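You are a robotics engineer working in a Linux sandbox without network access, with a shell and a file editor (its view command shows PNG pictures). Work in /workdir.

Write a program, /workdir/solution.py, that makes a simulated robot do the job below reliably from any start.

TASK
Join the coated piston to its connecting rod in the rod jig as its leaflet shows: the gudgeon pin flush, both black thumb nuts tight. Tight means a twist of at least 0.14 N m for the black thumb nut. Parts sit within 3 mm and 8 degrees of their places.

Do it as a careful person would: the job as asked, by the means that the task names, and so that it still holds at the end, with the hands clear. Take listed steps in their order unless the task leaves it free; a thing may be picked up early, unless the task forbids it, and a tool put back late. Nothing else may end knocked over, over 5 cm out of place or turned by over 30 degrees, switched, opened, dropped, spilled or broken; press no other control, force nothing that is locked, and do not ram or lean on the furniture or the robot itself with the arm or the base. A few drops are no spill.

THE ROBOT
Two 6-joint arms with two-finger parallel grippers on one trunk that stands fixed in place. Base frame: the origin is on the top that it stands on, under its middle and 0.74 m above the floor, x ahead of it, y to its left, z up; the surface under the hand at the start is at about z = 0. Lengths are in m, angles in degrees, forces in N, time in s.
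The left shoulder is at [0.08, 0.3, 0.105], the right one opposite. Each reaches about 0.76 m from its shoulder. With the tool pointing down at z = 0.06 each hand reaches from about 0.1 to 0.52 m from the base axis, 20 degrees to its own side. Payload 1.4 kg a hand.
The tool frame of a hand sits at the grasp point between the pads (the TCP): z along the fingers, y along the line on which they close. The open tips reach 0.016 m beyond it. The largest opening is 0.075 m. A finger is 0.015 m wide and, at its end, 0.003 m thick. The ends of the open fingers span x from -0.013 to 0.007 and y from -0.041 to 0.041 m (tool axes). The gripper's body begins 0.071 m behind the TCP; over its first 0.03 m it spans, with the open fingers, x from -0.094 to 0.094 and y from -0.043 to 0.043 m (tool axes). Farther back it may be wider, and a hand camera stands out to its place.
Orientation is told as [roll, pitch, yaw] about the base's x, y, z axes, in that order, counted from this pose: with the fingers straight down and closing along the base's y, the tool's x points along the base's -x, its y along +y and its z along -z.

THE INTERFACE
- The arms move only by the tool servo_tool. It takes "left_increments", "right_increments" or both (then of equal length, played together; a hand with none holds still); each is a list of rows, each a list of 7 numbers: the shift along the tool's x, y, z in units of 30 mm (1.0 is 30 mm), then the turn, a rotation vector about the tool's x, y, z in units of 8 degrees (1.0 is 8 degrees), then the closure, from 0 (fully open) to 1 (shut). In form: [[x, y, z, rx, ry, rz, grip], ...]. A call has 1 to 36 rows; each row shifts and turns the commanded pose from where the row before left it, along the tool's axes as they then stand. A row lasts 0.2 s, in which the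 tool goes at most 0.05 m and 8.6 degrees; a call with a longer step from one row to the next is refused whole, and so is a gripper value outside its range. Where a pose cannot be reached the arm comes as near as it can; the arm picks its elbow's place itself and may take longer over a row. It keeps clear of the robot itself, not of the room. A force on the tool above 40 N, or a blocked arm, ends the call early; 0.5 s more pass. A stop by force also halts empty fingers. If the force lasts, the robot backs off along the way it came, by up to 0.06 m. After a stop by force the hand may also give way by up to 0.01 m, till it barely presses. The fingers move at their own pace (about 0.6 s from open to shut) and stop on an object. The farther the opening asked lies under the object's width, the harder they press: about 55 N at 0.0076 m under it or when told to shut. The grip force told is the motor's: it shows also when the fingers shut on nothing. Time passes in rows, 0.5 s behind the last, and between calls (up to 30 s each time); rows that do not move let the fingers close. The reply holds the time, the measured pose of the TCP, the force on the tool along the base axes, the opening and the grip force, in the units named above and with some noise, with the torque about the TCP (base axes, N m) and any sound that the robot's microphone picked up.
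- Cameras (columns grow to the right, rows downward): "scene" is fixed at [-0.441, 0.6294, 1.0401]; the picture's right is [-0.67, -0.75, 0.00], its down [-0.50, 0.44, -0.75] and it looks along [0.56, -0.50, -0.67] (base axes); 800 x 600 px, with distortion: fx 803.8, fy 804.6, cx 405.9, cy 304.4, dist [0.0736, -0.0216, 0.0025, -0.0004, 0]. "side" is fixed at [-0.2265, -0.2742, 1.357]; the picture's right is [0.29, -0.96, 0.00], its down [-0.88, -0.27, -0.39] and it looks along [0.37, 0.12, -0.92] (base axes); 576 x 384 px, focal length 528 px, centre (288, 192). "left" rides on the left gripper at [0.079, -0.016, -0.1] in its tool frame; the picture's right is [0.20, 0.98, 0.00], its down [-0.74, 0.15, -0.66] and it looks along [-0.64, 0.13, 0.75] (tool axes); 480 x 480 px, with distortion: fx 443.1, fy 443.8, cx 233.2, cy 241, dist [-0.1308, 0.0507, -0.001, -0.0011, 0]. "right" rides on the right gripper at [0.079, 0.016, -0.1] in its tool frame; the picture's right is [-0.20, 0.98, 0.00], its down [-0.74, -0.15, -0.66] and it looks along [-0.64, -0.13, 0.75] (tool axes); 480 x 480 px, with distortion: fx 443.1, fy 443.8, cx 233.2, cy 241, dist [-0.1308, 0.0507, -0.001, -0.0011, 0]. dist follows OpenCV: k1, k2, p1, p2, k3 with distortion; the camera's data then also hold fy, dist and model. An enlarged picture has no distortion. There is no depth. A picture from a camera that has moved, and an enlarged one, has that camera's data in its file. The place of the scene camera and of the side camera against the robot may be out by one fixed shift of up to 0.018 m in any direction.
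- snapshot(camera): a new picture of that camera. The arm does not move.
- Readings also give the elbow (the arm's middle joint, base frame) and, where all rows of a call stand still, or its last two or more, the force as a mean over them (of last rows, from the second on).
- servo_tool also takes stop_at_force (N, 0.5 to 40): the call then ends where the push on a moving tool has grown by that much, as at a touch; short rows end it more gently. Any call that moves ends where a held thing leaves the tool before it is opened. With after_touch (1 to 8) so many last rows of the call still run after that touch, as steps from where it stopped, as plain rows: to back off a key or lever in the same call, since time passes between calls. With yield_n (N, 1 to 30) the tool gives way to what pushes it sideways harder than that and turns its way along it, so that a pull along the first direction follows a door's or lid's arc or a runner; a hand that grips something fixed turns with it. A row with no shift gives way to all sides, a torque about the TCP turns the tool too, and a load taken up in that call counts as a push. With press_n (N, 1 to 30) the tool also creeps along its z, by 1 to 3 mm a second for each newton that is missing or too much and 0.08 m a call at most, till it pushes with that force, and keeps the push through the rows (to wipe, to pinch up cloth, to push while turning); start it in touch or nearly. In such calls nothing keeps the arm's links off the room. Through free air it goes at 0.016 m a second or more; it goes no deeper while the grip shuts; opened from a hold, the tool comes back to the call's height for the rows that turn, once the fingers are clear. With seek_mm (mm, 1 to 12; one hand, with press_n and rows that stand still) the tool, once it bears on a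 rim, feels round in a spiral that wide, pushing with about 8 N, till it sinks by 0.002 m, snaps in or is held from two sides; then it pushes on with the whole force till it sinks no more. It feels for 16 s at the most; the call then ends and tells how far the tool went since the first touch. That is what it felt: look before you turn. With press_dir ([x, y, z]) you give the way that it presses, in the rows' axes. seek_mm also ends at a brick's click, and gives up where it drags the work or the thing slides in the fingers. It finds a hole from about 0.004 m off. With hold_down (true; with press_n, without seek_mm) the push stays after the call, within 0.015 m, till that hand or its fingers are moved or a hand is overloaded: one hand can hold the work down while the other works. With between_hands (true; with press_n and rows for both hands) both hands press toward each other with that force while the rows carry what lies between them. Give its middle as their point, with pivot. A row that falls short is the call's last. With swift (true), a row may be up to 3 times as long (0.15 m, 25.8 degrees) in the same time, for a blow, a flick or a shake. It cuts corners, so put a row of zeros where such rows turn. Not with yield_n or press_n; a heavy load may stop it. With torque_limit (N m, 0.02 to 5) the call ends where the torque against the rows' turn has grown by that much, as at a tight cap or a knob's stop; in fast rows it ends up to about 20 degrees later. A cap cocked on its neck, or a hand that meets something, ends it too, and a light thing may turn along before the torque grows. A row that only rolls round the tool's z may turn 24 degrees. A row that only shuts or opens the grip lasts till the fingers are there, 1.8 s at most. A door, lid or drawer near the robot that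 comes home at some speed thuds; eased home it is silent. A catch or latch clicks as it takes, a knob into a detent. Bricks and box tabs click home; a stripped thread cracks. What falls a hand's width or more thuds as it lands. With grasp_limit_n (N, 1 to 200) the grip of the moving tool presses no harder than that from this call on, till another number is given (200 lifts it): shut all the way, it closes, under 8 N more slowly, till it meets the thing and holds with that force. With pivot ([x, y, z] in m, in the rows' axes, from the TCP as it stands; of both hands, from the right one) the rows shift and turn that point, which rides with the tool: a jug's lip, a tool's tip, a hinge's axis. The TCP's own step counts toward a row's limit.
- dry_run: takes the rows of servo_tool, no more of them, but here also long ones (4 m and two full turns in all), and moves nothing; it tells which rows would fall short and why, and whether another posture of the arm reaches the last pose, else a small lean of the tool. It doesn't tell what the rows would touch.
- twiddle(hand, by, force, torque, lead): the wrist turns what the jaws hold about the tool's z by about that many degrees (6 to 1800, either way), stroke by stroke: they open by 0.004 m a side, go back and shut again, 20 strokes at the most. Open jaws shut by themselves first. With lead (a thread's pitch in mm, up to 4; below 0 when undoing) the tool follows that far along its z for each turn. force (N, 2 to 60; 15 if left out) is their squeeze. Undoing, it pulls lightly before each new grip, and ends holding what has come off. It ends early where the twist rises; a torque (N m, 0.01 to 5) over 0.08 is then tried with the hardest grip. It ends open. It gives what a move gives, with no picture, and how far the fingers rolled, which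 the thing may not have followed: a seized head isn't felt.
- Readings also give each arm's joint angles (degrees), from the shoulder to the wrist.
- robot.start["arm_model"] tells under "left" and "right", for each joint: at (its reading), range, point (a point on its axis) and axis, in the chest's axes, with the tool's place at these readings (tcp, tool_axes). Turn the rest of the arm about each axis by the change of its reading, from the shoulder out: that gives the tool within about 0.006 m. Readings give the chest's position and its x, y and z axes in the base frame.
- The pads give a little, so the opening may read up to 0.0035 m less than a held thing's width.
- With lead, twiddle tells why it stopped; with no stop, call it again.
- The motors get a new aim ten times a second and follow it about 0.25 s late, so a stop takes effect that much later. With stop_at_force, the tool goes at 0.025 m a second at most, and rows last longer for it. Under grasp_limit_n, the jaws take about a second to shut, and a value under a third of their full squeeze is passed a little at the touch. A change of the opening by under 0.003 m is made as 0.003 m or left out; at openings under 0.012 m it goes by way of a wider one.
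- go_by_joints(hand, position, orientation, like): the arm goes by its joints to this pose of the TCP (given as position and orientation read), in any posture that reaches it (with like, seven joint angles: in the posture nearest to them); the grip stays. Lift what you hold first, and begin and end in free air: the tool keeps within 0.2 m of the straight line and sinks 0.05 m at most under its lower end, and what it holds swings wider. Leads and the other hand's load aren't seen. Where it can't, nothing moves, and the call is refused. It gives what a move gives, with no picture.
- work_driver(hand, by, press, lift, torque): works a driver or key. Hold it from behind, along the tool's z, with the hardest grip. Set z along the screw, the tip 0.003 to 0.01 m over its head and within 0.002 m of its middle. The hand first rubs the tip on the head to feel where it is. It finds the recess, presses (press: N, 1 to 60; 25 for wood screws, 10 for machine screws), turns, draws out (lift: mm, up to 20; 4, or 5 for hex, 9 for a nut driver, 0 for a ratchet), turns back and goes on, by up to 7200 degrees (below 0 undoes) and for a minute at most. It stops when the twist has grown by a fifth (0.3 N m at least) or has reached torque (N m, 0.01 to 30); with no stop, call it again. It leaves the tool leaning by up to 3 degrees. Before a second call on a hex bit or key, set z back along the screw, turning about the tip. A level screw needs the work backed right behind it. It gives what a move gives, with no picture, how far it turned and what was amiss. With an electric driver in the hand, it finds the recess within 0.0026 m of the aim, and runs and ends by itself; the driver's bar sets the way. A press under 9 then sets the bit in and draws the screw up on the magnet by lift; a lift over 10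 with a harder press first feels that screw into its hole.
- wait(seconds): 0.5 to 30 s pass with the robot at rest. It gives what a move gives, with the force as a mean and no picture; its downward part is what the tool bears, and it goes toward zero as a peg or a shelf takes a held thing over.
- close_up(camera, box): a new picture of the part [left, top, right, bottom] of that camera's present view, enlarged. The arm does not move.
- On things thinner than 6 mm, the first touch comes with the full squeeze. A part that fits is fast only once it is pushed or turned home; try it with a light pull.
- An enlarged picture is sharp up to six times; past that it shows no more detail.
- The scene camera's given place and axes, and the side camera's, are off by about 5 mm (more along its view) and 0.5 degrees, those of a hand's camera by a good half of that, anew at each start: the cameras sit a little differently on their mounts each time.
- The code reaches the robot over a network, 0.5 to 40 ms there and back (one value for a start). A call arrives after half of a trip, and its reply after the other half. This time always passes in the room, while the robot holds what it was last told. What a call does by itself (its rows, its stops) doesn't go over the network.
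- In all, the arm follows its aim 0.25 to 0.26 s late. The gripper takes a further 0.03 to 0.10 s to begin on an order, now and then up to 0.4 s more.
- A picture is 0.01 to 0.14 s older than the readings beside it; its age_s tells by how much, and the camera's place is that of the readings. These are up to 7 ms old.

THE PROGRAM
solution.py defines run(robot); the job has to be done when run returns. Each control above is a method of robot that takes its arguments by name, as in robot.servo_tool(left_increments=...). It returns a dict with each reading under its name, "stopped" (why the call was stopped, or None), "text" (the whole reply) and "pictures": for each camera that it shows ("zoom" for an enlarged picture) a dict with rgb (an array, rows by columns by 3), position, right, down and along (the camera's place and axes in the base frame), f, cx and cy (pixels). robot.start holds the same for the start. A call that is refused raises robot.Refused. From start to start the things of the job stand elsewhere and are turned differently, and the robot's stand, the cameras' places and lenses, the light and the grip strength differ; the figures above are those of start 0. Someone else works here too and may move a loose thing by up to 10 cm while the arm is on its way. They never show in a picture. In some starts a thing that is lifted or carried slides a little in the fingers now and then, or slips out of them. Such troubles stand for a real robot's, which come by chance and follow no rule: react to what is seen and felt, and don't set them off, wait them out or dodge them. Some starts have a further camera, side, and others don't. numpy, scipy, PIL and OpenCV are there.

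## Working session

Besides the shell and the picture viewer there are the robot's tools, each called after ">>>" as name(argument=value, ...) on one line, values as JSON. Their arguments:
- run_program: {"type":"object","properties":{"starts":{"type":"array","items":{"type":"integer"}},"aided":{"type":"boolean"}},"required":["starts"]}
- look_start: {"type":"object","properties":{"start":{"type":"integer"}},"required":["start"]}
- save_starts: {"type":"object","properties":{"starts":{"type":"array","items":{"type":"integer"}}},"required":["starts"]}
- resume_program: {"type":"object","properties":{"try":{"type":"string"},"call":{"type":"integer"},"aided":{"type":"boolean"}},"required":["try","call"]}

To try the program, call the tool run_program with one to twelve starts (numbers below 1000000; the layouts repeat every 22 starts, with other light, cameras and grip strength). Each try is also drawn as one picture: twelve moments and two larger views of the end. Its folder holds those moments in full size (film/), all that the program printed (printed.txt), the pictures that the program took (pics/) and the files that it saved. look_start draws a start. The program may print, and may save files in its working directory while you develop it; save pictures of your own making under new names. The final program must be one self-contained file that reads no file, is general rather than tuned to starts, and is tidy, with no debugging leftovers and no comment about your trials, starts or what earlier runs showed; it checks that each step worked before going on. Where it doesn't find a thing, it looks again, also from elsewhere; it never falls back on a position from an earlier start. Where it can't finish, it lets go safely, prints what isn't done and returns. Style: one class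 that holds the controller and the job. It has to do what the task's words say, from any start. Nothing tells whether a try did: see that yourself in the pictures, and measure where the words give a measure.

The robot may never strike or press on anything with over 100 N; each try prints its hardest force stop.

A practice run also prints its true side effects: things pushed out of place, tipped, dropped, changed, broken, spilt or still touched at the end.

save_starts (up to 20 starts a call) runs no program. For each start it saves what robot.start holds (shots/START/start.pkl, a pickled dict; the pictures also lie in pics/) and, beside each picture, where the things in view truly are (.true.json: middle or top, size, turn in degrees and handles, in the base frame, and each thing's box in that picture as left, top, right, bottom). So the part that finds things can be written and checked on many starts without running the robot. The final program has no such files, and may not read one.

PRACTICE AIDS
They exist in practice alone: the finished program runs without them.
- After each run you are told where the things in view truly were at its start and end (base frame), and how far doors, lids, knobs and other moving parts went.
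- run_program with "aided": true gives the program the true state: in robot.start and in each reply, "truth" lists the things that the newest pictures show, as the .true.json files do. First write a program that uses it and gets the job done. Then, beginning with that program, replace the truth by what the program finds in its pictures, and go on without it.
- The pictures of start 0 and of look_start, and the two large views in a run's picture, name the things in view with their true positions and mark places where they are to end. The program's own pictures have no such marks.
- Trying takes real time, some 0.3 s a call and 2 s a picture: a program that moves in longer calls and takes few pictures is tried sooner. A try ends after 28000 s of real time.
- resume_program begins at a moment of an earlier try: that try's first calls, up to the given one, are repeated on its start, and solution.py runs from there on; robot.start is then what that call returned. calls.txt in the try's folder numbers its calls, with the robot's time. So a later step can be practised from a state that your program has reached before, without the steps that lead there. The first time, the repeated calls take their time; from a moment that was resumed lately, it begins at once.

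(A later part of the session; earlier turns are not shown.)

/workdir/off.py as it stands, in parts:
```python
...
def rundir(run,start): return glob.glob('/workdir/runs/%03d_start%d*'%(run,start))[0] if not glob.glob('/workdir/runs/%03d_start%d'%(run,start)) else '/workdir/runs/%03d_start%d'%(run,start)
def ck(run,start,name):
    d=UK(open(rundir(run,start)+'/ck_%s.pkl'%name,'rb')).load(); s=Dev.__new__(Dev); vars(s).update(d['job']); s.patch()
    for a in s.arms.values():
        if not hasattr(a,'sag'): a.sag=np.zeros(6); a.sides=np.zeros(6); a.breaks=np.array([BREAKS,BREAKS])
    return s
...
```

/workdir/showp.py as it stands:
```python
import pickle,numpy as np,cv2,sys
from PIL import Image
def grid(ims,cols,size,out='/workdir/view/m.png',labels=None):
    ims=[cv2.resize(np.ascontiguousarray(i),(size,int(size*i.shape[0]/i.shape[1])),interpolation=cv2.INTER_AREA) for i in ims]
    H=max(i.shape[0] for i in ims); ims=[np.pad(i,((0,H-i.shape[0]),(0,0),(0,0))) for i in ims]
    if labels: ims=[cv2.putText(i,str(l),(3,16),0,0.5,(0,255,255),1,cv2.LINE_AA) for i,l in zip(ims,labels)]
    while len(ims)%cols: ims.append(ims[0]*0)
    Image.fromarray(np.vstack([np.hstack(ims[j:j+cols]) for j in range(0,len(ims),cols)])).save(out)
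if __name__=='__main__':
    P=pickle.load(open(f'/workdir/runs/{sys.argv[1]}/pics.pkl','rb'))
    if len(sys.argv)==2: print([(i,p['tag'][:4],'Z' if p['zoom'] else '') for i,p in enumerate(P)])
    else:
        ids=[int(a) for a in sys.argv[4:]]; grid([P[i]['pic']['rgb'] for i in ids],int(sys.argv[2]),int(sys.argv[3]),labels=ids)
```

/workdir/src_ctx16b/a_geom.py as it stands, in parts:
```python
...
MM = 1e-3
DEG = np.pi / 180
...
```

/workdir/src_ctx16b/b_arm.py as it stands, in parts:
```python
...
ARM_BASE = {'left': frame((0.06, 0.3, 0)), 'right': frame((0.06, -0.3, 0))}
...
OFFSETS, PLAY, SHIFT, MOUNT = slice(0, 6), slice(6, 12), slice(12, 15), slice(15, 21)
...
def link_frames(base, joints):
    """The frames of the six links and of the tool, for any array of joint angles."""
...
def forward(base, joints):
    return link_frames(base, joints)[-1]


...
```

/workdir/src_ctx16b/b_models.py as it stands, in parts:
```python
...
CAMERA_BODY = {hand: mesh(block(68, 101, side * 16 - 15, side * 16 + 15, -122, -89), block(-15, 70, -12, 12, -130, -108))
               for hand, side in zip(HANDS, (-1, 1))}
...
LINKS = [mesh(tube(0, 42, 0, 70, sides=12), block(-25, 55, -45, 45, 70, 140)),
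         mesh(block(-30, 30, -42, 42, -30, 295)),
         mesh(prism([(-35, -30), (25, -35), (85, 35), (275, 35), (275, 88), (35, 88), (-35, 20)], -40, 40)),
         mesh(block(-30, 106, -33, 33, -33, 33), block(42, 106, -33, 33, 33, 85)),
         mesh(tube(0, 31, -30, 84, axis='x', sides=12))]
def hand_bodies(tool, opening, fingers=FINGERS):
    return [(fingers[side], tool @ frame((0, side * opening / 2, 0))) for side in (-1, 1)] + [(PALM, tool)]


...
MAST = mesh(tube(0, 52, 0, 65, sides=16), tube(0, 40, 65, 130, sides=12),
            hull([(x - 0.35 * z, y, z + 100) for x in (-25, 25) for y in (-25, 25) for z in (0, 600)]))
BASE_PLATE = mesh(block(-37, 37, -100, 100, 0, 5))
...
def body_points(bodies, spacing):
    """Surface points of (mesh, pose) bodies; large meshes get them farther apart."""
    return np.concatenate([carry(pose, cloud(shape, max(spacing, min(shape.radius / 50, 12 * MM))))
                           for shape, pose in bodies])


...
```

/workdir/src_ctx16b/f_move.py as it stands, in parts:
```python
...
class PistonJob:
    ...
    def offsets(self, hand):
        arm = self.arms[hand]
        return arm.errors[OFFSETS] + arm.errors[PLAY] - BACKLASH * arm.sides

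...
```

```bash
cd /workdir && cat devtail.py | cut -c1-220
```

```text
import pickle,time,os,sys,traceback,io,glob,json
np.set_printoptions(precision=2,suppress=True,linewidth=180)
ALLMESH=[MAST,PALM,FINGERS[-1],FINGERS[1],*LINKS,*CAMERA_BODY.values(),JIG,*SHAPES.values(),POSTS,BASE_PLATE,LEAFLET,TRAY,FURNITURE,LEAFLET_ZONE,WORK_AREA,LEAFLET_ROOM]
MESHID={id(m):i for i,m in enumerate(ALLMESH)}
class PK(pickle.Pickler):
    def persistent_id(s,o): return MESHID.get(id(o))
class UK(pickle.Unpickler):
    def persistent_load(s,i): return ALLMESH[i]
class Proxy:
    def __init__(s,r,n=0): s.r=r; s.n=n; s.start=r.start; s.Refused=r.Refused; s.log=[]
    def __getattr__(s,k):
        f=getattr(s.r,k)
        def g(*a,**kw):
            s.n+=1; return f(*a,**kw)
        return g
LOG=None
def log(*a):
    global LOG
    if LOG is None: LOG=open('log.txt','w',buffering=1)
    print(*a,file=LOG)
def fmt(t): return '['+' '.join('%5.2f'%x for x in t[:3]*1e3)+' |'+' '.join('%5.2f'%x for x in t[3:]/DEG)+']'
class Dev(PistonJob):
    npic=0; step=None; gate=None; pulses=[]; keep=True
    def picture(s,camera,around=None,size=None):
        s.flush(); v=super().picture(camera,around,size); Dev.npic+=1; v.n=Dev.npic; s.last=v; v.drawn=[]; return v
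    def flush(s):
        v=getattr(s,'last',None)
        if v is None or not Dev.keep: return
        d=dict(png=cv2.imencode('.jpg',v.rgb,[1,97])[1],**{k:getattr(v,k) for k in('focal','centre','size','pose','camera','screens','drawn','n')},things=s.things() if s.jig.pose is not None else [])
        os.makedirs('v',exist_ok=True); PK(open('v/%03d.pkl'%v.n,'wb')).dump(d); s.last=None
    def sight(s,view,thing,*a):
        before=inverse(view.pose)@thing.pose; LAST.clear(); r=super().sight(view,thing,*a)
        if r is not None:
            f=max(LAST,key=lambda f:f.score); view.drawn.append((thing.kind,r,f.score,thing.shape,inverse(view.pose)@thing.pose if r else inverse(view.pose)@f.move@thing.pose))
            s.marks=getattr(s,'marks','')+' %s%s %.0f/%d %.1f'%('' if r else '!',thing.kind[:3]+'*'*(len(LAST)>1),f.score*100,f.count,np.linalg.norm(f.twist*FINE_WEIGHTS)*1e3)
        return r
    def look_at(s,camera,part,others=()):
        s.marks=''; r=super().look_at(camera,part,others); t=''
        if s.step is not None and np.linalg.norm(part.pose[:3,3]-s.seat(s.step)[:3,3])<.12 and (part.pose[2,3]>.011):
            g=s.gate or s.step.gates[-1]; S=s.seat(s.step,0,g.mate); R=S[:3,:3]@s.step.place[:3,:3].T
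            t=-gap_at(carry(part.pose,g.point),part.pose,S); t=fmt(np.r_[R.T@(carry(part.pose,g.point)-carry(S,g.point)),R.T@t[3:]])
        log('  #%d %s'%(Dev.npic,camera[0]),t,s.marks); return r
    def take_bearings(s,hand):
        m=getattr(s,'marks',''); s.marks=''; r=super().take_bearings(hand); log('  bearings #%d'%Dev.npic,hand[0],r,s.marks,'AFTER'+m if '!' in m else ''); s.marks=''; return r
    def settle(s,hand,goal,point,tol,*o,**k):
        n=s.robot.n; a=gap_at(point,s.tool(hand),goal); r=super().settle(hand,goal,point,tol,*o,**k)
        log('  settle',r,s.robot.n-n,'%.1f ->'%(np.linalg.norm(a*FINE_WEIGHTS)*1e3),fmt(gap_at(point,s.tool(hand),goal)),'F',s.readings[hand+'_force']); return r
    def play(s,hand,aims,**o):
        arm=s.arms[hand]; b=arm.read; c=arm.command; br=arm.breaks.copy(); r=super().play(hand,aims,**o)
        if not r and 'torque_limit' not in o: log('  STOPPED',hand,s.readings['stopped'],[k for k in s.readings if 'reach' in k])
        Dev.pulses.append((hand,b,c,np.array(aims[-4:]),len(aims),arm.read,br,s.readings[hand+'_joint angles'],arm.load and arm.load.kind,s.readings[hand+'_force'],s.readings[hand+'_moment'])); return r
    def set_grip(s,hand,o,**k):
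        super().set_grip(hand,o,**k); log('  grip',hand,'%.1f -> %.1f'%(o*1e3,s.arms[hand].opening*1e3),s.readings[hand+'_grasp_force'])
    def pick(s,p):
        s.step=getattr(p.stops[1],'step',None); s.gate=s.step and s.step.gates[0]
        log('PICK',p.part.kind,s.step.name if s.step else 'RELAY',p.hand,'%.1f'%p.rating,'at',p.part.pose[:3,3]*1e3,'tilts',[int(angle_between((st.pose@g)[:3,2],-EZ)) for st,g in zip(p.stops,p.tools)],'tcp',p.tools[1][:3
    def post_watcher(s,hand,tools,part,pose,gate):
        s.gate=gate; r=super().post_watcher(hand,tools,part,pose,gate); o=OTHER[hand]
        e=s.jig.pose[:3,:3].T@((s.tool(o)@s.arms[o].mount)[:3,3]-carry(pose,gate.point))
        log(' watcher',r,'az %.0f el %.0f d %.0f'%(np.degrees(np.arctan2(e[1],e[0])),np.degrees(np.arctan2(e[2],np.hypot(*e[:2]))),np.linalg.norm(e)*1e3)); return r
    def thread(s,hand,step,gate,free): log(' thread',gate.mate,gate.contact*1e3); r=super().thread(hand,step,gate,free); log(' through'); return r
    def shift(s,hand,goal,length=4*MM,free=True,push=0):
        r=super().shift(hand,goal,length,free,push)
        if np.any(push): log('  SHOVE',push/DEG,'left',fmt(gap_at(goal[:3,3],s.tool(hand),goal)),'F',s.readings[hand+'_force'])
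        return r
    def push(s,hand,part,step,stance):
        log(' PUSH',hand,'gap %.1f'%(s.gap(part,step,PUSH_GATE)*1e3),'z',(s.seat(step)@stance)[:3,2]); s.stance=(hand,step,stance); return super().push(hand,part,step,stance)
    def tap(s,*a): log(' TAP'); super().tap(*a); s.stance=None; log(' pushed')
    def gauge(s,hand,part,step):
        s.marks=''; r=super().gauge(hand,part,step); e=carry(inverse(s.seat(step)),s.last.pose[:3,3]); st=getattr(s,'stance',None)
        log('  gauge #%d'%Dev.npic,hand[0],r,'ang %.0f'%angle_between(np.abs(e),EY),'y %.2f'%(s.gap(part,step,PUSH_GATE)*step.way[1]*1e3),'level %.2f'%(s.level(*st)*1e3) if st else '',s.marks); return r
    def state(s):
        t=''
        for n,p in s.placed.items():
            if n!='jig': L=inverse(s.jig.pose)@p.pose; t+='\n     %-12s'%n+fmt(np.r_[L[:3,3]-p.place[:3,3],rotation_vector(L@inverse(p.place))])
        return t
    def move_aside(s,parts,plan):
        log('ASIDE of',[p.kind for p in parts]); r=super().move_aside(parts,plan); log('aside',r); return r
    def open_up(s,part,holds,stops):
        t=time.process_time(); r=super().open_up(part,holds,stops); log(' open_up',part.kind,r and '%s %.1f'%(r.hand,r.rating),'room %.1f'%(stops[0].room*1e3),'%.0fs'%(time.process_time()-t)); return r
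    def regroup(s,ways): 
        log('REGROUP',ways[0].name)
        try: super().regroup(ways)
        except Exception: log('TROUBLE in regroup',traceback.format_exc()[-400:]); raise
        log('regrouped; missing',[p.kind for p in s.missing()])
    def attempt(s,ways):
        try: super().attempt(ways)
        except Trouble as e: log('TROUBLE',e); raise
        except Exception: log('TROUBLE',traceback.format_exc()); raise
    def plan_stroke(s,part,step):
        h,t=super().plan_stroke(part,step); s.step=step; s.gate=step.gates[0]; log('STROKE PLAN',h,len(t)*6,'tilt %.0f'%angle_between(t[0,:3,2],-EZ),'q',backward(s.arms[h].base,s.seat(step)@t[[0,len(t)//2,-1]]).ravel()/D
    def turn_nut(s,hand,tools):
        r=super().turn_nut(hand,tools); log('TURN',r); return r
    def glide(s,hand,path,free=True,push=0,**o):
        r=super().glide(hand,path,free,push,**o)
        if o: R=s.readings; log('  stroke',r,R['stopped'],'q',R[hand+'_joint angles'],'lag',(path[-1]-s.joints(hand))/DEG,'F',R[hand+'_force'],'M',R[hand+'_moment'],'w',R[hand+'_grip_width'],[l for l in R['text'].split('
        return r
    def identify(s,camera,part,*a):
        FITS.clear(); r=super().identify(camera,part,*a); b=FITS[0]
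        log('  ident',part.kind,r,a[0].score,'#%d'%Dev.npic,'score %.2f shown %.2f colour %.2f around %.2f'%(b.score,b.shown,b.colour,b.around),b.pose[:3,3]*1e3); return r
    def save(s,name):
        s.flush(); d={k:v for k,v in vars(s).items() if k not in('robot','readings','last','mishaps')}
        PK(open('ck_%s.pkl'%name.replace(' ','_'),'wb')).dump(dict(job=d,n=s.robot.n,npic=Dev.npic)); log('CHECKPOINT',name,'call',s.robot.n,'t',s.readings['time_s'],'cpu %.0f'%time.process_time())
    @classmethod
    def load(c,robot,path):
        d=UK(open(path,'rb')).load(); s=c.__new__(c); vars(s).update(d['job']); s.robot=Proxy(robot,d['n']); Dev.npic=d['npic']
        for a in s.arms.values():
            if not hasattr(a,'sag'): a.sag=np.zeros(6); a.sides=np.zeros(6); a.breaks=np.array([BREAKS,BREAKS])
        s.patch(); s.note(robot.start); return s
    def patch(s):
        s.step=s.gate=None
        for a in s.arms.values(): a.failures=[]
        if not hasattr(s.jig,'biases'):
            for t in [s.jig,*s.parts]: t.place=None; t.biases={h: Record(slot=s.allot([1]*6),value=np.zeros(6),sight=EZ,count=1) for h in HANDS}
            for n,p in s.placed.items():
                if n!='jig': p.place=[x[0].place for x in STEPS if x[0].name==n][0]; s.jostle(p,0)
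        for n,p in s.placed.items(): p.place=np.eye(4) if n=='jig' else [x[0].place for x in STEPS if x[0].name==n][0]
LAST=[]; _locate=locate
def locate(*a):
    r=_locate(*a); LAST.append(r); return r
FITS=[]; _part_fit=part_fit
def part_fit(*a):
    r=_part_fit(*a); FITS.append(r); return r
def guarded(f):
    def run(robot):
        box=[]
        try: f(robot,box)
        except Exception: log(traceback.format_exc()); print(traceback.format_exc()[-600:])
        if box: box[0].flush()
        pickle.dump(Dev.pulses,open('pulses.pkl','wb')); print('cpu %.0f'%time.process_time())
    return run
```

```bash
cd /workdir && sed -n 503,516p runs/047_start572505/log.txt | cut -c1-200; sed -n 612,625p runs/047_start572505/log.txt | cut -c1-200;  sed -n 640,654p runs/047_start572505/log.txt | cut -c1-200; echo; sed -n 18,72p runs/047_start413964/log.txt | cut -c1-200
```

```text
PICK shell upper shell right 15.1 at [ 340.12 -333.17    0.04] tilts [20, 18] tcp [ 15.52   0.   -25.61] z [-0.34  0.    0.94] x [0.94 0.   0.34] way [0. 0. 1.] cpu 211
  grip right 30.8 -> 30.1 0.1
  #309 r   jig 70/302 4.0 she 69/312 2.0
  settle True 0 0.6 -> [ 0.11  0.19  0.55 |-0.12 -0.19 -0.20] F [-1.4, -1.7, -0.8]
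  #310 r   jig 64/276 1.5 she 68/299 0.4
  settle True 1 3.2 -> [ 0.11  0.34  0.29 |-0.28 -0.12 -0.28] F [0.5, -1.4, -1.7]
  #311 r   jig 59/259 1.2 she 70/291 0.7
  settle True 0 0.6 -> [ 0.00  0.50  0.31 |-0.13 -0.22 -0.26] F [0.5, -1.4, -1.7]
  settle True 0 0.6 -> [ 0.00  0.50  0.31 |-0.13 -0.22 -0.26] F [0.5, -1.4, -1.7]
  grip right 0.0 -> 20.5 13.3
  #312 r   jig 73/238 2.9 she 71/198 0.3
  STOPPED right stopped in row 6 (right hand): the held thing left the tool; the commanded pose is now the measured one []
TROUBLE the shell is not in the hand
REGROUP upper shell
PICK shell upper shell right 14.1 at [249.9  -77.57   0.17] tilts [19, 18] tcp [ 15.52   0.   -25.61] z [-0.34  0.    0.94] x [0.94 0.   0.34] way [0. 0. 1.] cpu 256
  grip right 30.8 -> 30.1 0.1
  #351 r   jig 54/146 1.9 she 68/304 4.7
  settle True 0 0.9 -> [ 0.22 -0.86  0.07 |-0.15  0.03  0.04] F [-0.4, 0.5, -1.0]
  #352 r   jig 61/167 3.1 she 68/301 0.6
  settle True 5 3.1 -> [-0.04 -0.15 -0.13 | 0.27 -0.14  0.38] F [-1.0, 1.6, -0.9]
  #353 r   jig 63/180 1.9 she 68/290 1.3
  settle True 5 2.3 -> [-0.22  0.14  0.21 | 0.51 -0.24  0.20] F [-0.3, 1.7, -1.8]
  settle True 0 0.5 -> [-0.20  0.16  0.20 | 0.51 -0.24  0.20] F [-0.3, 1.7, -1.8]
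  grip right 0.0 -> 20.5 14.6
  #354 r   jig 59/348 1.6 she 72/212 2.5
  STOPPED right stopped in row 9 (right hand): the held thing left the tool; the commanded pose is now the measured one []
TROUBLE the shell is not in the hand
REGROUP upper shell
PICK shell upper shell right 13.0 at [ 192.57 -135.65    0.08] tilts [20, 17] tcp [ 15.52   0.   -25.61] z [-0.34  0.    0.94] x [0.94 0.   0.34] way [0. 0. 1.] cpu 267
  grip right 30.8 -> 31.0 0.0
  #366 r   she 66/301 3.6
  settle True 2 3.3 -> [ 0.04  0.19 -0.00 | 0.12  0.13 -0.32] F [2.5, 0.4, -1.0]
  #367 r   she 68/301 0.6
  settle True 7 1.9 -> [ 0.13 -0.10  0.02 | 0.67 -0.22 -0.31] F [2.7, 0.2, -0.4]
  #368 r   she 67/295 0.6
  settle True 0 0.5 -> [ 0.18  0.03  0.28 | 0.41 -0.23 -0.39] F [2.7, 0.2, -0.4]
  settle True 0 0.5 -> [ 0.18  0.03  0.28 | 0.41 -0.23 -0.39] F [2.7, 0.2, -0.4]
  grip right 0.0 -> 20.5 9.9
  #369 r   she 70/202 0.4
  #370 r [-1.31  0.94 36.83 |-0.16  3.32  0.48]  jig 70/155 0.8 she 66/204 2.3
  bearings #371 l True  jig 62/304 1.4 
 watcher True az 60 el 15 d 269
  #372 r [-1.65  0.64 37.18 |-0.14  3.29  0.43]  jig 68/164 0.1 rod 53/162 0.5 she 63/58 0.5 spo 76/235 1.1 she 65/202 0.1

PICK cup cup right 17.0 at [  90.9  -139.17    0.29] tilts [14, 15] tcp [-2.77  0.   22.34] z [ 0.26  0.   -0.97] x [-0.97  0.   -0.26] way [0. 0. 1.] cpu 35
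  grip right 68.0 -> 68.0 0.0
  #41 r   jig 48/64 0.8 cup 66/515 5.2
  settle True 0 1.6 -> [ 1.45  0.17  0.61 | 0.21 -0.47  0.18] F [-1.0, 1.3, -0.9]
  #42 r   jig 53/56 0.6 cup 66/510 1.1
  STOPPED right None ['right hand out of reach, approached as far as the arm can']
  STOPPED right None ['right hand out of reach, approached as far as the arm can']
  settle False 2 13.5 -> [ 1.26 -0.39 -11.63 |-0.09 -0.35  0.12] F [-1.3, 0.9, 2.0]
  #43 r   jig 52/53 0.6 cup 66/502 0.5
  STOPPED right None ['right hand out of reach, approached as far as the arm can']
  settle False 2 11.9 -> [ 0.83 -1.84 -10.61 |-0.27 -0.24  0.03] F [-1.1, 0.3, 2.6]
  STOPPED right None ['right hand out of reach, approached as far as the arm can']
  settle False 2 10.8 -> [ 0.83 -2.34 -9.30 |-0.47 -0.24  0.01] F [0.4, 2.0, 1.3]
TROUBLE the hand was held up on its way to the cup
REGROUP cup
  ident cup False 0.5 #45 score 0.65 shown 0.85 colour 0.95 around 0.00 [  92.65 -138.5     0.3 ]
  ident cup False 0.5 #46 score 0.67 shown 0.85 colour 0.96 around 0.00 [  92.65 -138.48    0.35]
  bearings #47 r True  jig 57/86 3.1 
  ident cup True 0.45 #48 score 0.65 shown 1.00 colour 0.97 around 0.00 [  95.01 -138.48    1.4 ]
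regrouped; missing []
 open_up cup right 8.2 room 2.0 9s
PICK cup cup right 15.0 at [  95.28 -138.27    0.21] tilts [14, 15] tcp [-2.77  0.   22.34] z [ 0.26  0.   -0.97] x [-0.97  0.   -0.26] way [0. 0. 1.] cpu 50
  grip right 68.0 -> 68.0 0.1
  #49 r   cup 60/514 7.2
  STOPPED right None ['right hand out of reach, approached as far as the arm can']
  STOPPED right None ['right hand out of reach, approached as far as the arm can']
  settle False 2 18.7 -> [-0.91  3.68 -7.71 | 1.04 -0.26 -4.13] F [0.3, 1.0, 2.4]
  #50 r   cup 59/511 1.0
  STOPPED right None ['right hand out of reach, approached as far as the arm can']
  STOPPED right None ['right hand out of reach, approached as far as the arm can']
  settle False 2 26.0 -> [-1.03  1.82 -22.16 | 0.70 -0.13 -2.94] F [0.2, 1.4, 2.6]
  #51 r   cup 55/508 0.3
  STOPPED right None ['right hand out of reach, approached as far as the arm can']
  settle False 2 22.4 -> [-1.36  0.49 -19.34 | 0.53 -0.08 -2.57] F [-0.2, 0.0, 2.3]
  STOPPED right None ['right hand out of reach, approached as far as the arm can']
  settle False 2 19.4 -> [-1.45  0.26 -16.23 | 0.26 -0.01 -2.46] F [0.9, 1.5, 2.2]
TROUBLE the hand was held up on its way to the cup
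REGROUP cup
  ident cup True 0.5 #53 score 0.63 shown 1.00 colour 0.60 around 0.00 [  93.75 -137.64   -0.3 ]
regrouped; missing []
 open_up cup right 7.2 room 2.0 8s
PICK cup cup right 14.0 at [  94.02 -137.83    0.08] tilts [15, 15] tcp [-2.77  0.   22.34] z [ 0.26  0.   -0.97] x [-0.97  0.   -0.26] way [0. 0. 1.] cpu 64
  grip right 68.0 -> 68.0 0.1
  #54 r   cup 66/519 2.8
  settle True 1 3.4 -> [-0.14  0.94  0.38 |-0.16  0.02 -0.06] F [-1.2, -1.1, -0.3]
  #55 r   cup 66/508 1.2
  settle True 2 1.9 -> [ 0.50 -0.42 -0.30 | 0.62 -0.11 -0.07] F [2.2, 1.0, -0.8]
  #56 r   cup 68/492 1.0
  STOPPED right None ['right hand out of reach, approached as far as the arm can']
  settle False 6 0.7 -> [ 1.05  2.65  2.91 | 1.39 -0.21 -0.02] F [0.3, 0.9, 1.8]
  settle False 2 4.1 -> [ 0.78 -0.62 -2.26 |-0.64  0.07 -0.06] F [1.6, 0.5, 0.9]
  grip right 0.0 -> 55.6 12.2
  #57 r   jig 48/60 2.9 cup 67/469 1.0
  #58 r [-0.05  0.62 99.14 | 0.35  0.19  0.12]  jig 71/556 1.2 cup 67/468 0.2
  bearings #59 l True  jig 70/704 2.9 
```

```bash
cd /workdir && cat off.py | head -30 | cut -c1-200; cat t124.py | cut -c1-200 | head -40; grep -c "out of reach" runs/04[2-7]_*/log.txt | grep -v ":0"
```

```text
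# offline access to a checkpoint: from off import *; j=ck(14,0,'survey')
import sys; sys.path.insert(0,'/workdir')
from solution import *
from showp import grid
import solution
solution.LOG=sys.stdout
def rundir(run,start): return glob.glob('/workdir/runs/%03d_start%d*'%(run,start))[0] if not glob.glob('/workdir/runs/%03d_start%d'%(run,start)) else '/workdir/runs/%03d_start%d'%(run,start)
def ck(run,start,name):
    d=UK(open(rundir(run,start)+'/ck_%s.pkl'%name,'rb')).load(); s=Dev.__new__(Dev); vars(s).update(d['job']); s.patch()
    for a in s.arms.values():
        if not hasattr(a,'sag'): a.sag=np.zeros(6); a.sides=np.zeros(6); a.breaks=np.array([BREAKS,BREAKS])
    return s
def getview(run,start,n):
    d=UK(open(rundir(run,start)+'/v/%03d.pkl'%n,'rb')).load(); v=Record(**d); v.rgb=cv2.imdecode(d['png'],1); v.tones=cv2.GaussianBlur(np.log(v.rgb.astype(np.float32)+25),(0,0),.8); v.responses={}; re
def draw(v,plain=False,spacing=7):
    img=v.rgb.copy()
    if not plain:
        B=[(sh,v.pose@T) for k,r,s,sh,T in v.drawn]
        for (k,r,s,sh,T),b in zip(v.drawn,B):
            P,A=visible_edges(v,[b],[x for x in v.things if not(x[0] is sh and np.linalg.norm(x[1][:3,3]-b[1][:3,3])<.01 and angle_between(x[1][:3,2],b[1][:3,2])<90)],spacing)
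            for u,w in project(v,P): cv2.circle(img,(int(u*16),int(w*16)),12,(0,255,0) if r else (255,0,0),-1,cv2.LINE_AA,4)
    return img
if __name__=='__main__':
    a=sys.argv; plain='-p' in a; a=[x for x in a if x!='-p']; run,cols,size=map(int,a[1:4]); ims=[];lab=[]
    for x in a[4:]:
        st,ns=x.split(':')
        for n in ns.split(','): ims.append(draw(getview(run,int(st),int(n)),plain)); lab.append('%s:%s'%(st,n))
    grid(ims,cols,size,labels=lab)
from off import *
solution.LOG=open('/dev/null','w')
j=ck(37,1030,'lower_shell'); j.errand=None
for a in j.arms.values(): a.read=PARKED.copy()
kind=sys.argv[1]
part=[p for p in j.parts if p.kind==kind][-1]
j.room={}; keep=j.parts; others=[e for e in j.parts if e is not part]+[j.jig]
def surr(swing):
    return {hand: j.obstacles(hand,7*MM,(part,*others),arm_bodies(o,j.arms[o].base,PARKED+[swing*DEG*(1 if o=='left' else -1),0,0,0,0,0],WIDEST)) for hand,o in OTHER.items()}
S=[surr(0),surr(35)]
H=grasps(kind,True); rng=np.random.default_rng(0)
xs=np.arange(0.0,0.25,0.02); ys=np.arange(0.0,-0.53,-0.02)
print('      '+''.join('%4d'%round(x*1e3) for x in xs))
for y in ys:
    row=''
    for x in xs:
        if np.hypot(x,y)<.075 or (abs(x-.08)<.05 and abs(y+.3)<.11): row+='   #'; continue
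        c=''
        for yaw in (20,110):
            pose=on_table(part.shape,turned(EZ,yaw)@KINDS[kind].rests[0],(x,y)); stop=j.table_stop(pose); stop.room=ROOMS[-1]
            p=j.choose(part,H,[[stop]],S[0])
            c+= '.' if p else ('s' if j.choose(part,H,[[stop]],S[1]) else 'X')
        row+='  '+c
    print('%5d '%round(y*1e3)+row,flush=True)
runs/044_start1046/log.txt:6
runs/045_start1068/log.txt:4
runs/047_start413964/log.txt:15
```

```bash
cd /workdir && grep -n "out of reach" runs/047_start413964/log.txt | cut -c1-20 | tr '\n' ' '; sed -n 446,456p runs/047_start413964/log.txt | cut -c1-200; cat > t141.py <<'E'
from off import *
solution.LOG=open('/dev/null','w')
for run,start in ((44,1046),(45,1068),(47,413964)):
    P=pickle.load(open(rundir(run,start)+'/pulses.pkl','rb'))
    j=ck(run,start,'survey')
    print(run,start,'offs',j.offsets('right')/DEG,'shift',j.arms['right'].errors[SHIFT]*1e3)
    last=None
    for i,(hand,b,c,aims,n,read,br,ja,load,F,M) in enumerate(P[:330]):
        if hand!='right': continue
        t=forward(ARM_BASE[hand],read)
        if np.linalg.norm(t[:2,3]-[.09,-.14])>.04 or t[2,3]>.07: continue
        def D(q):
            fr=link_frames(ARM_BASE[hand],q)
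            hb=hand_bodies(fr[-1],.068)+[(CAMERA_BODY[hand],fr[-1])]
            out=[]
            for name,tgt in (('mast',[(MAST,np.eye(4))]),('base',[(LINKS[0],fr[0])]),('up',[(LINKS[1],fr[1])]),('plate',[(BASE_PLATE,ARM_BASE[hand])])):
                T=cKDTree(body_points(tgt,4*MM))
                ds=[T.query(body_points([x],4*MM))[0].min()*1e3 for x in hb+[(LINKS[3],fr[3]),(LINKS[4],fr[4])]]
                out.append('%s %3.0f(%s)'%(name,min(ds),'ffPC34'[int(np.argmin(ds))]))
            return ' '.join(out)
        miss=np.abs(aims[-1]-read).max()/DEG
        print(i,n,'q',(read/DEG).round(0),'miss %.1f'%miss,'z %.0f'%(t[2,3]*1e3),D(read),'| aim',D(aims[max(-len(aims),-3)])if miss>1.5 else '',load or '')
E
python t141.py 2>&1 | cut -c1-230
```

```text
23:  STOPPED right N 24:  STOPPED right N 27:  STOPPED right N 29:  STOPPED right N 42:  STOPPED right N 43:  STOPPED right N 46:  STOPPED right N 47:  STOPPED right N 50:  STOPPED right N 52:  STOPPED right N 66:  STOPPED right N 450:  STOPPED right  451:  STOPPED right  452:  STOPPED right  453:  STOPPED right   open_up shell right 12.9 room 2.0 3s
ASIDE of ['shell', 'spool', 'cap', 'nut', 'nut']
PICK spool RELAY right 16.3 at [ 196.18 -112.71   16.07] tilts [41, 1] tcp [0. 0. 5.] z [ 0.  0. -1.] x [-1.  0.  0.] way None cpu 235
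  grip right 40.5 -> 40.0 0.1
  STOPPED right None ['right hand out of reach, approached as far as the arm can']
  STOPPED right None ['right hand out of reach, approached as far as the arm can']
  STOPPED right None ['right hand out of reach, approached as far as the arm can']
  STOPPED right None ['right hand out of reach, approached as far as the arm can']
TROUBLE the right hand found no way
REGROUP lower shell
  ident spool True 0.5 #282 score 0.78 shown 0.96 colour 0.96 around 0.00 [ 182.61 -119.2    16.33]
44 1046 offs [ 1.23 -0.22  0.35 -1.04 -2.44 -2.01] shift [-8.2   5.84 -0.27]
19 23 q [ 79. -25.  46.  68. -11.  81.] miss 0.6 z 67 mast  66(f) base  43(f) up  48(f) plate  51(f) | aim  
20 10 q [ 79. -24.  50.  63. -12.  80.] miss 2.6 z 48 mast  66(f) base  43(f) up  41(f) plate  34(f) | aim mast  61(f) base  42(f) up  38(f) plate  23(f) 
21 4 q [ 79. -24.  50.  62. -12.  80.] miss 1.4 z 46 mast  64(f) base  44(f) up  41(f) plate  33(f) | aim  
22 8 q [ 79. -23.  50.  62. -12.  80.] miss 5.7 z 45 mast  63(f) base  44(f) up  42(f) plate  33(f) | aim mast  56(f) base  42(f) up  39(f) plate  17(f) 
23 4 q [ 79. -23.  51.  61. -12.  80.] miss 5.4 z 43 mast  62(f) base  45(f) up  42(f) plate  31(f) | aim mast  58(f) base  41(f) up  38(f) plate  18(f) 
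24 4 q [ 79. -23.  51.  61. -12.  80.] miss 4.8 z 41 mast  61(f) base  45(f) up  42(f) plate  30(f) | aim mast  57(f) base  42(f) up  39(f) plate  19(f) 
25 4 q [ 79. -23.  51.  60. -12.  80.] miss 4.3 z 40 mast  60(f) base  46(f) up  43(f) plate  31(f) | aim mast  57(f) base  42(f) up  39(f) plate  19(f) 
30 22 q [ 80. -29.  48.  60.  -5.  34.] miss 0.6 z 68 mast  67(f) base  23(C) up  36(C) plate  52(f) | aim  
31 10 q [ 78. -27.  54.  52.  -6.  35.] miss 0.5 z 39 mast  67(f) base  19(C) up  31(C) plate  34(f) | aim  
32 4 q [ 78. -29.  54.  52.  -5.  35.] miss 0.5 z 44 mast  67(f) base  18(C) up  31(C) plate  38(f) | aim  
33 2 q [ 79. -28.  54.  52.  -5.  35.] miss 0.4 z 42 mast  67(f) base  18(C) up  31(C) plate  36(f) | aim  
34 7 q [ 78. -26.  56.  48.  -5.  35.] miss 0.4 z 26 mast  61(f) base  17(C) up  26(C) plate  31(f) | aim  
35 2 q [ 78. -25.  56.  47.  -5.  35.] miss 0.5 z 25 mast  59(f) base  19(C) up  27(C) plate  33(f) | aim  
36 2 q [ 78. -26.  56.  48.  -6.  35.] miss 0.2 z 25 mast  59(f) base  19(C) up  27(C) plate  33(f) | aim  
37 2 q [ 79. -26.  57.  48.  -6.  35.] miss 0.6 z 25 mast  60(f) base  17(C) up  25(C) plate  31(f) | aim  
38 3 q [ 79. -26.  57.  48.  -6.  35.] miss 0.5 z 24 mast  59(f) base  17(C) up  25(C) plate  31(f) | aim  
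39 14 q [ 78. -29.  48.  58.  -6.  35.] miss 0.5 z 67 mast  66(f) base  26(C) up  39(C) plate  55(f) | aim  cup
45 1068 offs [ 0.9  -0.39  0.39 -1.34 -2.71 -2.56] shift [-15.35   7.71  -0.25]
22 25 q [ 79. -23.  45.  72. -12.  98.] miss 0.5 z 66 mast  42(C) base  39(f) up  51(f) plate  49(f) | aim  
23 9 q [ 79. -22.  50.  65. -12.  98.] miss 0.6 z 40 mast  36(C) base  39(f) up  43(f) plate  29(f) | aim  
24 2 q [ 79. -23.  50.  65. -12.  98.] miss 0.4 z 43 mast  36(C) base  40(f) up  43(f) plate  31(f) | aim  
25 7 q [ 79. -22.  51.  63. -12.  98.] miss 2.6 z 37 mast  35(C) base  41(f) up  42(f) plate  27(f) | aim mast  34(C) base  40(f) up  37(f) plate  18(f) 
26 4 q [ 79. -22.  52.  62. -12.  98.] miss 2.6 z 33 mast  36(C) base  41(f) up  41(f) plate  25(f) | aim mast  35(C) base  38(f) up  35(f) plate  19(f) 
27 4 q [ 79. -22.  52.  62. -12.  98.] miss 1.9 z 33 mast  35(C) base  42(f) up  41(f) plate  26(f) | aim mast  32(C) base  40(f) up  37(f) plate  18(f) 
28 4 q [ 79. -22.  53.  61. -12.  98.] miss 1.5 z 31 mast  36(C) base  41(f) up  39(f) plate  24(f) | aim mast  36(C) base  38(f) up  36(f) plate  19(f) 
34 22 q [ 79. -29.  48.  62.  -8.  48.] miss 0.6 z 69 mast  71(f) base  42(f) up  46(f) plate  51(f) | aim  
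35 10 q [ 79. -26.  53.  55.  -9.  53.] miss 0.6 z 41 mast  62(f) base  43(f) up  40(f) plate  30(f) | aim  
36 2 q [ 79. -27.  53.  55.  -9.  53.] miss 0.2 z 43 mast  63(f) base  44(f) up  41(f) plate  32(f) | aim  
37 7 q [ 79. -26.  56.  51.  -9.  53.] miss 0.4 z 27 mast  58(f) base  43(f) up  39(f) plate  24(f) | aim  
38 2 q [ 79. -25.  56.  50.  -9.  54.] miss 0.3 z 26 mast  56(f) base  45(f) up  42(f) plate  27(f) | aim  
39 2 q [ 79. -25.  56.  51.  -9.  54.] miss 0.4 z 25 mast  56(f) base  45(f) up  42(f) plate  26(f) | aim  
40 2 q [ 79. -24.  56.  50.  -9.  54.] miss 0.4 z 24 mast  56(f) base  45(f) up  42(f) plate  25(f) | aim  
41 2 q [ 79. -25.  56.  51.  -9.  54.] miss 0.6 z 26 mast  56(f) base  45(f) up  42(f) plate  26(f) | aim  
42 2 q [ 79. -25.  56.  50.  -9.  53.] miss 0.3 z 25 mast  56(f) base  45(f) up  42(f) plate  26(f) | aim  
43 2 q [ 79. -24.  56.  51.  -9.  53.] miss 0.7 z 24 mast  56(f) base  45(f) up  42(f) plate  25(f) | aim  
44 2 q [ 79. -25.  56.  51.  -9.  54.] miss 0.7 z 26 mast  56(f) base  45(f) up  42(f) plate  26(f) | aim  
45 2 q [ 79. -24.  56.  51.  -9.  54.] miss 0.6 z 24 mast  56(f) base  45(f) up  42(f) plate  25(f) | aim  
46 3 q [ 79. -25.  56.  51.  -9.  54.] miss 0.3 z 25 mast  56(f) base  45(f) up  42(f) plate  26(f) | aim  
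47 14 q [ 79. -28.  47.  61.  -9.  53.] miss 0.4 z 69 mast  66(f) base  46(f) up  50(f) plate  53(f) | aim  cup
47 413964 offs [ 1.48 -0.56  0.37 -1.01 -2.52 -1.93] shift [ 4.88  3.44 -0.25]
29 23 q [ 80. -27.  47.  65. -10.  67.] miss 0.4 z 68 mast  64(f) base  39(f) up  44(f) plate  50(f) | aim  
30 10 q [ 78. -25.  52.  57. -10.  65.] miss 0.4 z 41 mast  61(f) base  43(f) up  39(f) plate  29(f) | aim  
31 7 q [ 79. -25.  53.  56. -10.  65.] miss 3.4 z 37 mast  60(f) base  42(f) up  38(f) plate  26(f) | aim mast  57(f) base  41(f) up  38(f) plate  19(f) 
32 4 q [ 79. -25.  53.  56. -10.  65.] miss 3.4 z 35 mast  58(f) base  43(f) up  39(f) plate  27(f) | aim mast  57(f) base  40(f) up  38(f) plate  21(f) 
33 4 q [ 79. -25.  53.  55. -10.  65.] miss 2.6 z 34 mast  57(f) base  44(f) up  40(f) plate  27(f) | aim mast  56(f) base  41(f) up  39(f) plate  19(f) 
34 4 q [ 79. -25.  54.  54. -10.  65.] miss 2.2 z 33 mast  56(f) base  44(f) up  40(f) plate  27(f) | aim mast  57(f) base  41(f) up  38(f) plate  21(f) 
41 23 q [  77.  -24.   45.   72.   18. -100.] miss 0.6 z 68 mast  56(f) base  36(f) up  50(f) plate  49(f) | aim  
42 10 q [ 77. -23.  47.  70.  18. -97.] miss 8.1 z 60 mast  50(f) base  38(f) up  48(f) plate  43(f) | aim mast  40(f) base  43(f) up  40(f) plate  24(f) 
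43 4 q [ 77. -22.  48.  68.  18. -94.] miss 3.4 z 50 mast  45(f) base  41(f) up  44(f) plate  34(f) | aim mast  41(f) base  43(f) up  40(f) plate  24(f) 
44 9 q [ 77. -22.  48.  67.  18. -94.] miss 7.4 z 50 mast  44(f) base  43(f) up  44(f) plate  35(f) | aim mast  41(f) base  43(f) up  41(f) plate  16(f) 
45 4 q [ 77. -22.  49.  66.  18. -93.] miss 6.3 z 46 mast  42(f) base  44(f) up  44(f) plate  32(f) | aim mast  41(f) base  43(f) up  40(f) plate  15(f) 
46 4 q [ 77. -22.  50.  65.  18. -93.] miss 5.5 z 43 mast  41(f) base  45(f) up  44(f) plate  30(f) | aim mast  41(f) base  43(f) up  40(f) plate  15(f) 
47 4 q [ 77. -22.  50.  64.  18. -93.] miss 4.6 z 40 mast  41(f) base  45(f) up  44(f) plate  28(f) | aim mast  42(f) base  43(f) up  39(f) plate  17(f) 
52 23 q [ 79. -29.  48.  62.  -8.  49.] miss 0.5 z 69 mast  70(f) base  42(f) up  46(f) plate  51(f) | aim  
53 10 q [ 78. -26.  53.  54.  -8.  48.] miss 0.5 z 39 mast  65(f) base  39(C) up  40(f) plate  29(f) | aim  
54 2 q [ 78. -27.  53.  54.  -8.  48.] miss 0.3 z 41 mast  66(f) base  39(C) up  40(f) plate  31(f) | aim  
55 7 q [ 79. -25.  56.  50.  -8.  49.] miss 0.6 z 26 mast  59(f) base  40(C) up  42(f) plate  25(f) | aim  
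56 2 q [ 79. -25.  56.  50.  -8.  49.] miss 0.6 z 24 mast  58(f) base  42(C) up  43(f) plate  27(f) | aim  
57 2 q [ 79. -24.  56.  50.  -8.  49.] miss 0.4 z 24 mast  57(f) base  42(C) up  43(f) plate  26(f) | aim  
58 4 q [ 79. -24.  56.  50.  -8.  49.] miss 0.4 z 24 mast  57(f) base  43(C) up  43(f) plate  27(f) | aim  
59 4 q [ 79. -24.  56.  50.  -9.  49.] miss 0.4 z 24 mast  57(f) base  42(C) up  43(f) plate  26(f) | aim  
60 2 q [ 79. -25.  56.  50.  -9.  49.] miss 0.2 z 26 mast  57(f) base  42(C) up  43(f) plate  28(f) | aim  
61 4 q [ 79. -25.  56.  50.  -9.  49.] miss 0.3 z 26 mast  58(f) base  42(C) up  43(f) plate  28(f) | aim  
62 4 q [ 79. -25.  56.  50.  -9.  49.] miss 0.4 z 26 mast  59(f) base  41(C) up  43(f) plate  27(f) | aim  
63 2 q [ 79. -24.  56.  50.  -8.  49.] miss 1.2 z 21 mast  59(f) base  41(C) up  41(f) plate  23(f) | aim  
64 4 q [ 79. -26.  56.  50.  -8.  49.] miss 0.5 z 26 mast  59(f) base  40(C) up  41(f) plate  27(f) | aim  
65 3 q [ 79. -26.  56.  50.  -8.  49.] miss 0.5 z 26 mast  59(f) base  40(C) up  41(f) plate  27(f) | aim  
66 14 q [ 79. -29.  48.  60.  -8.  49.] miss 0.4 z 69 mast  68(f) base  44(C) up  49(f) plate  54(f) | aim  cup
```

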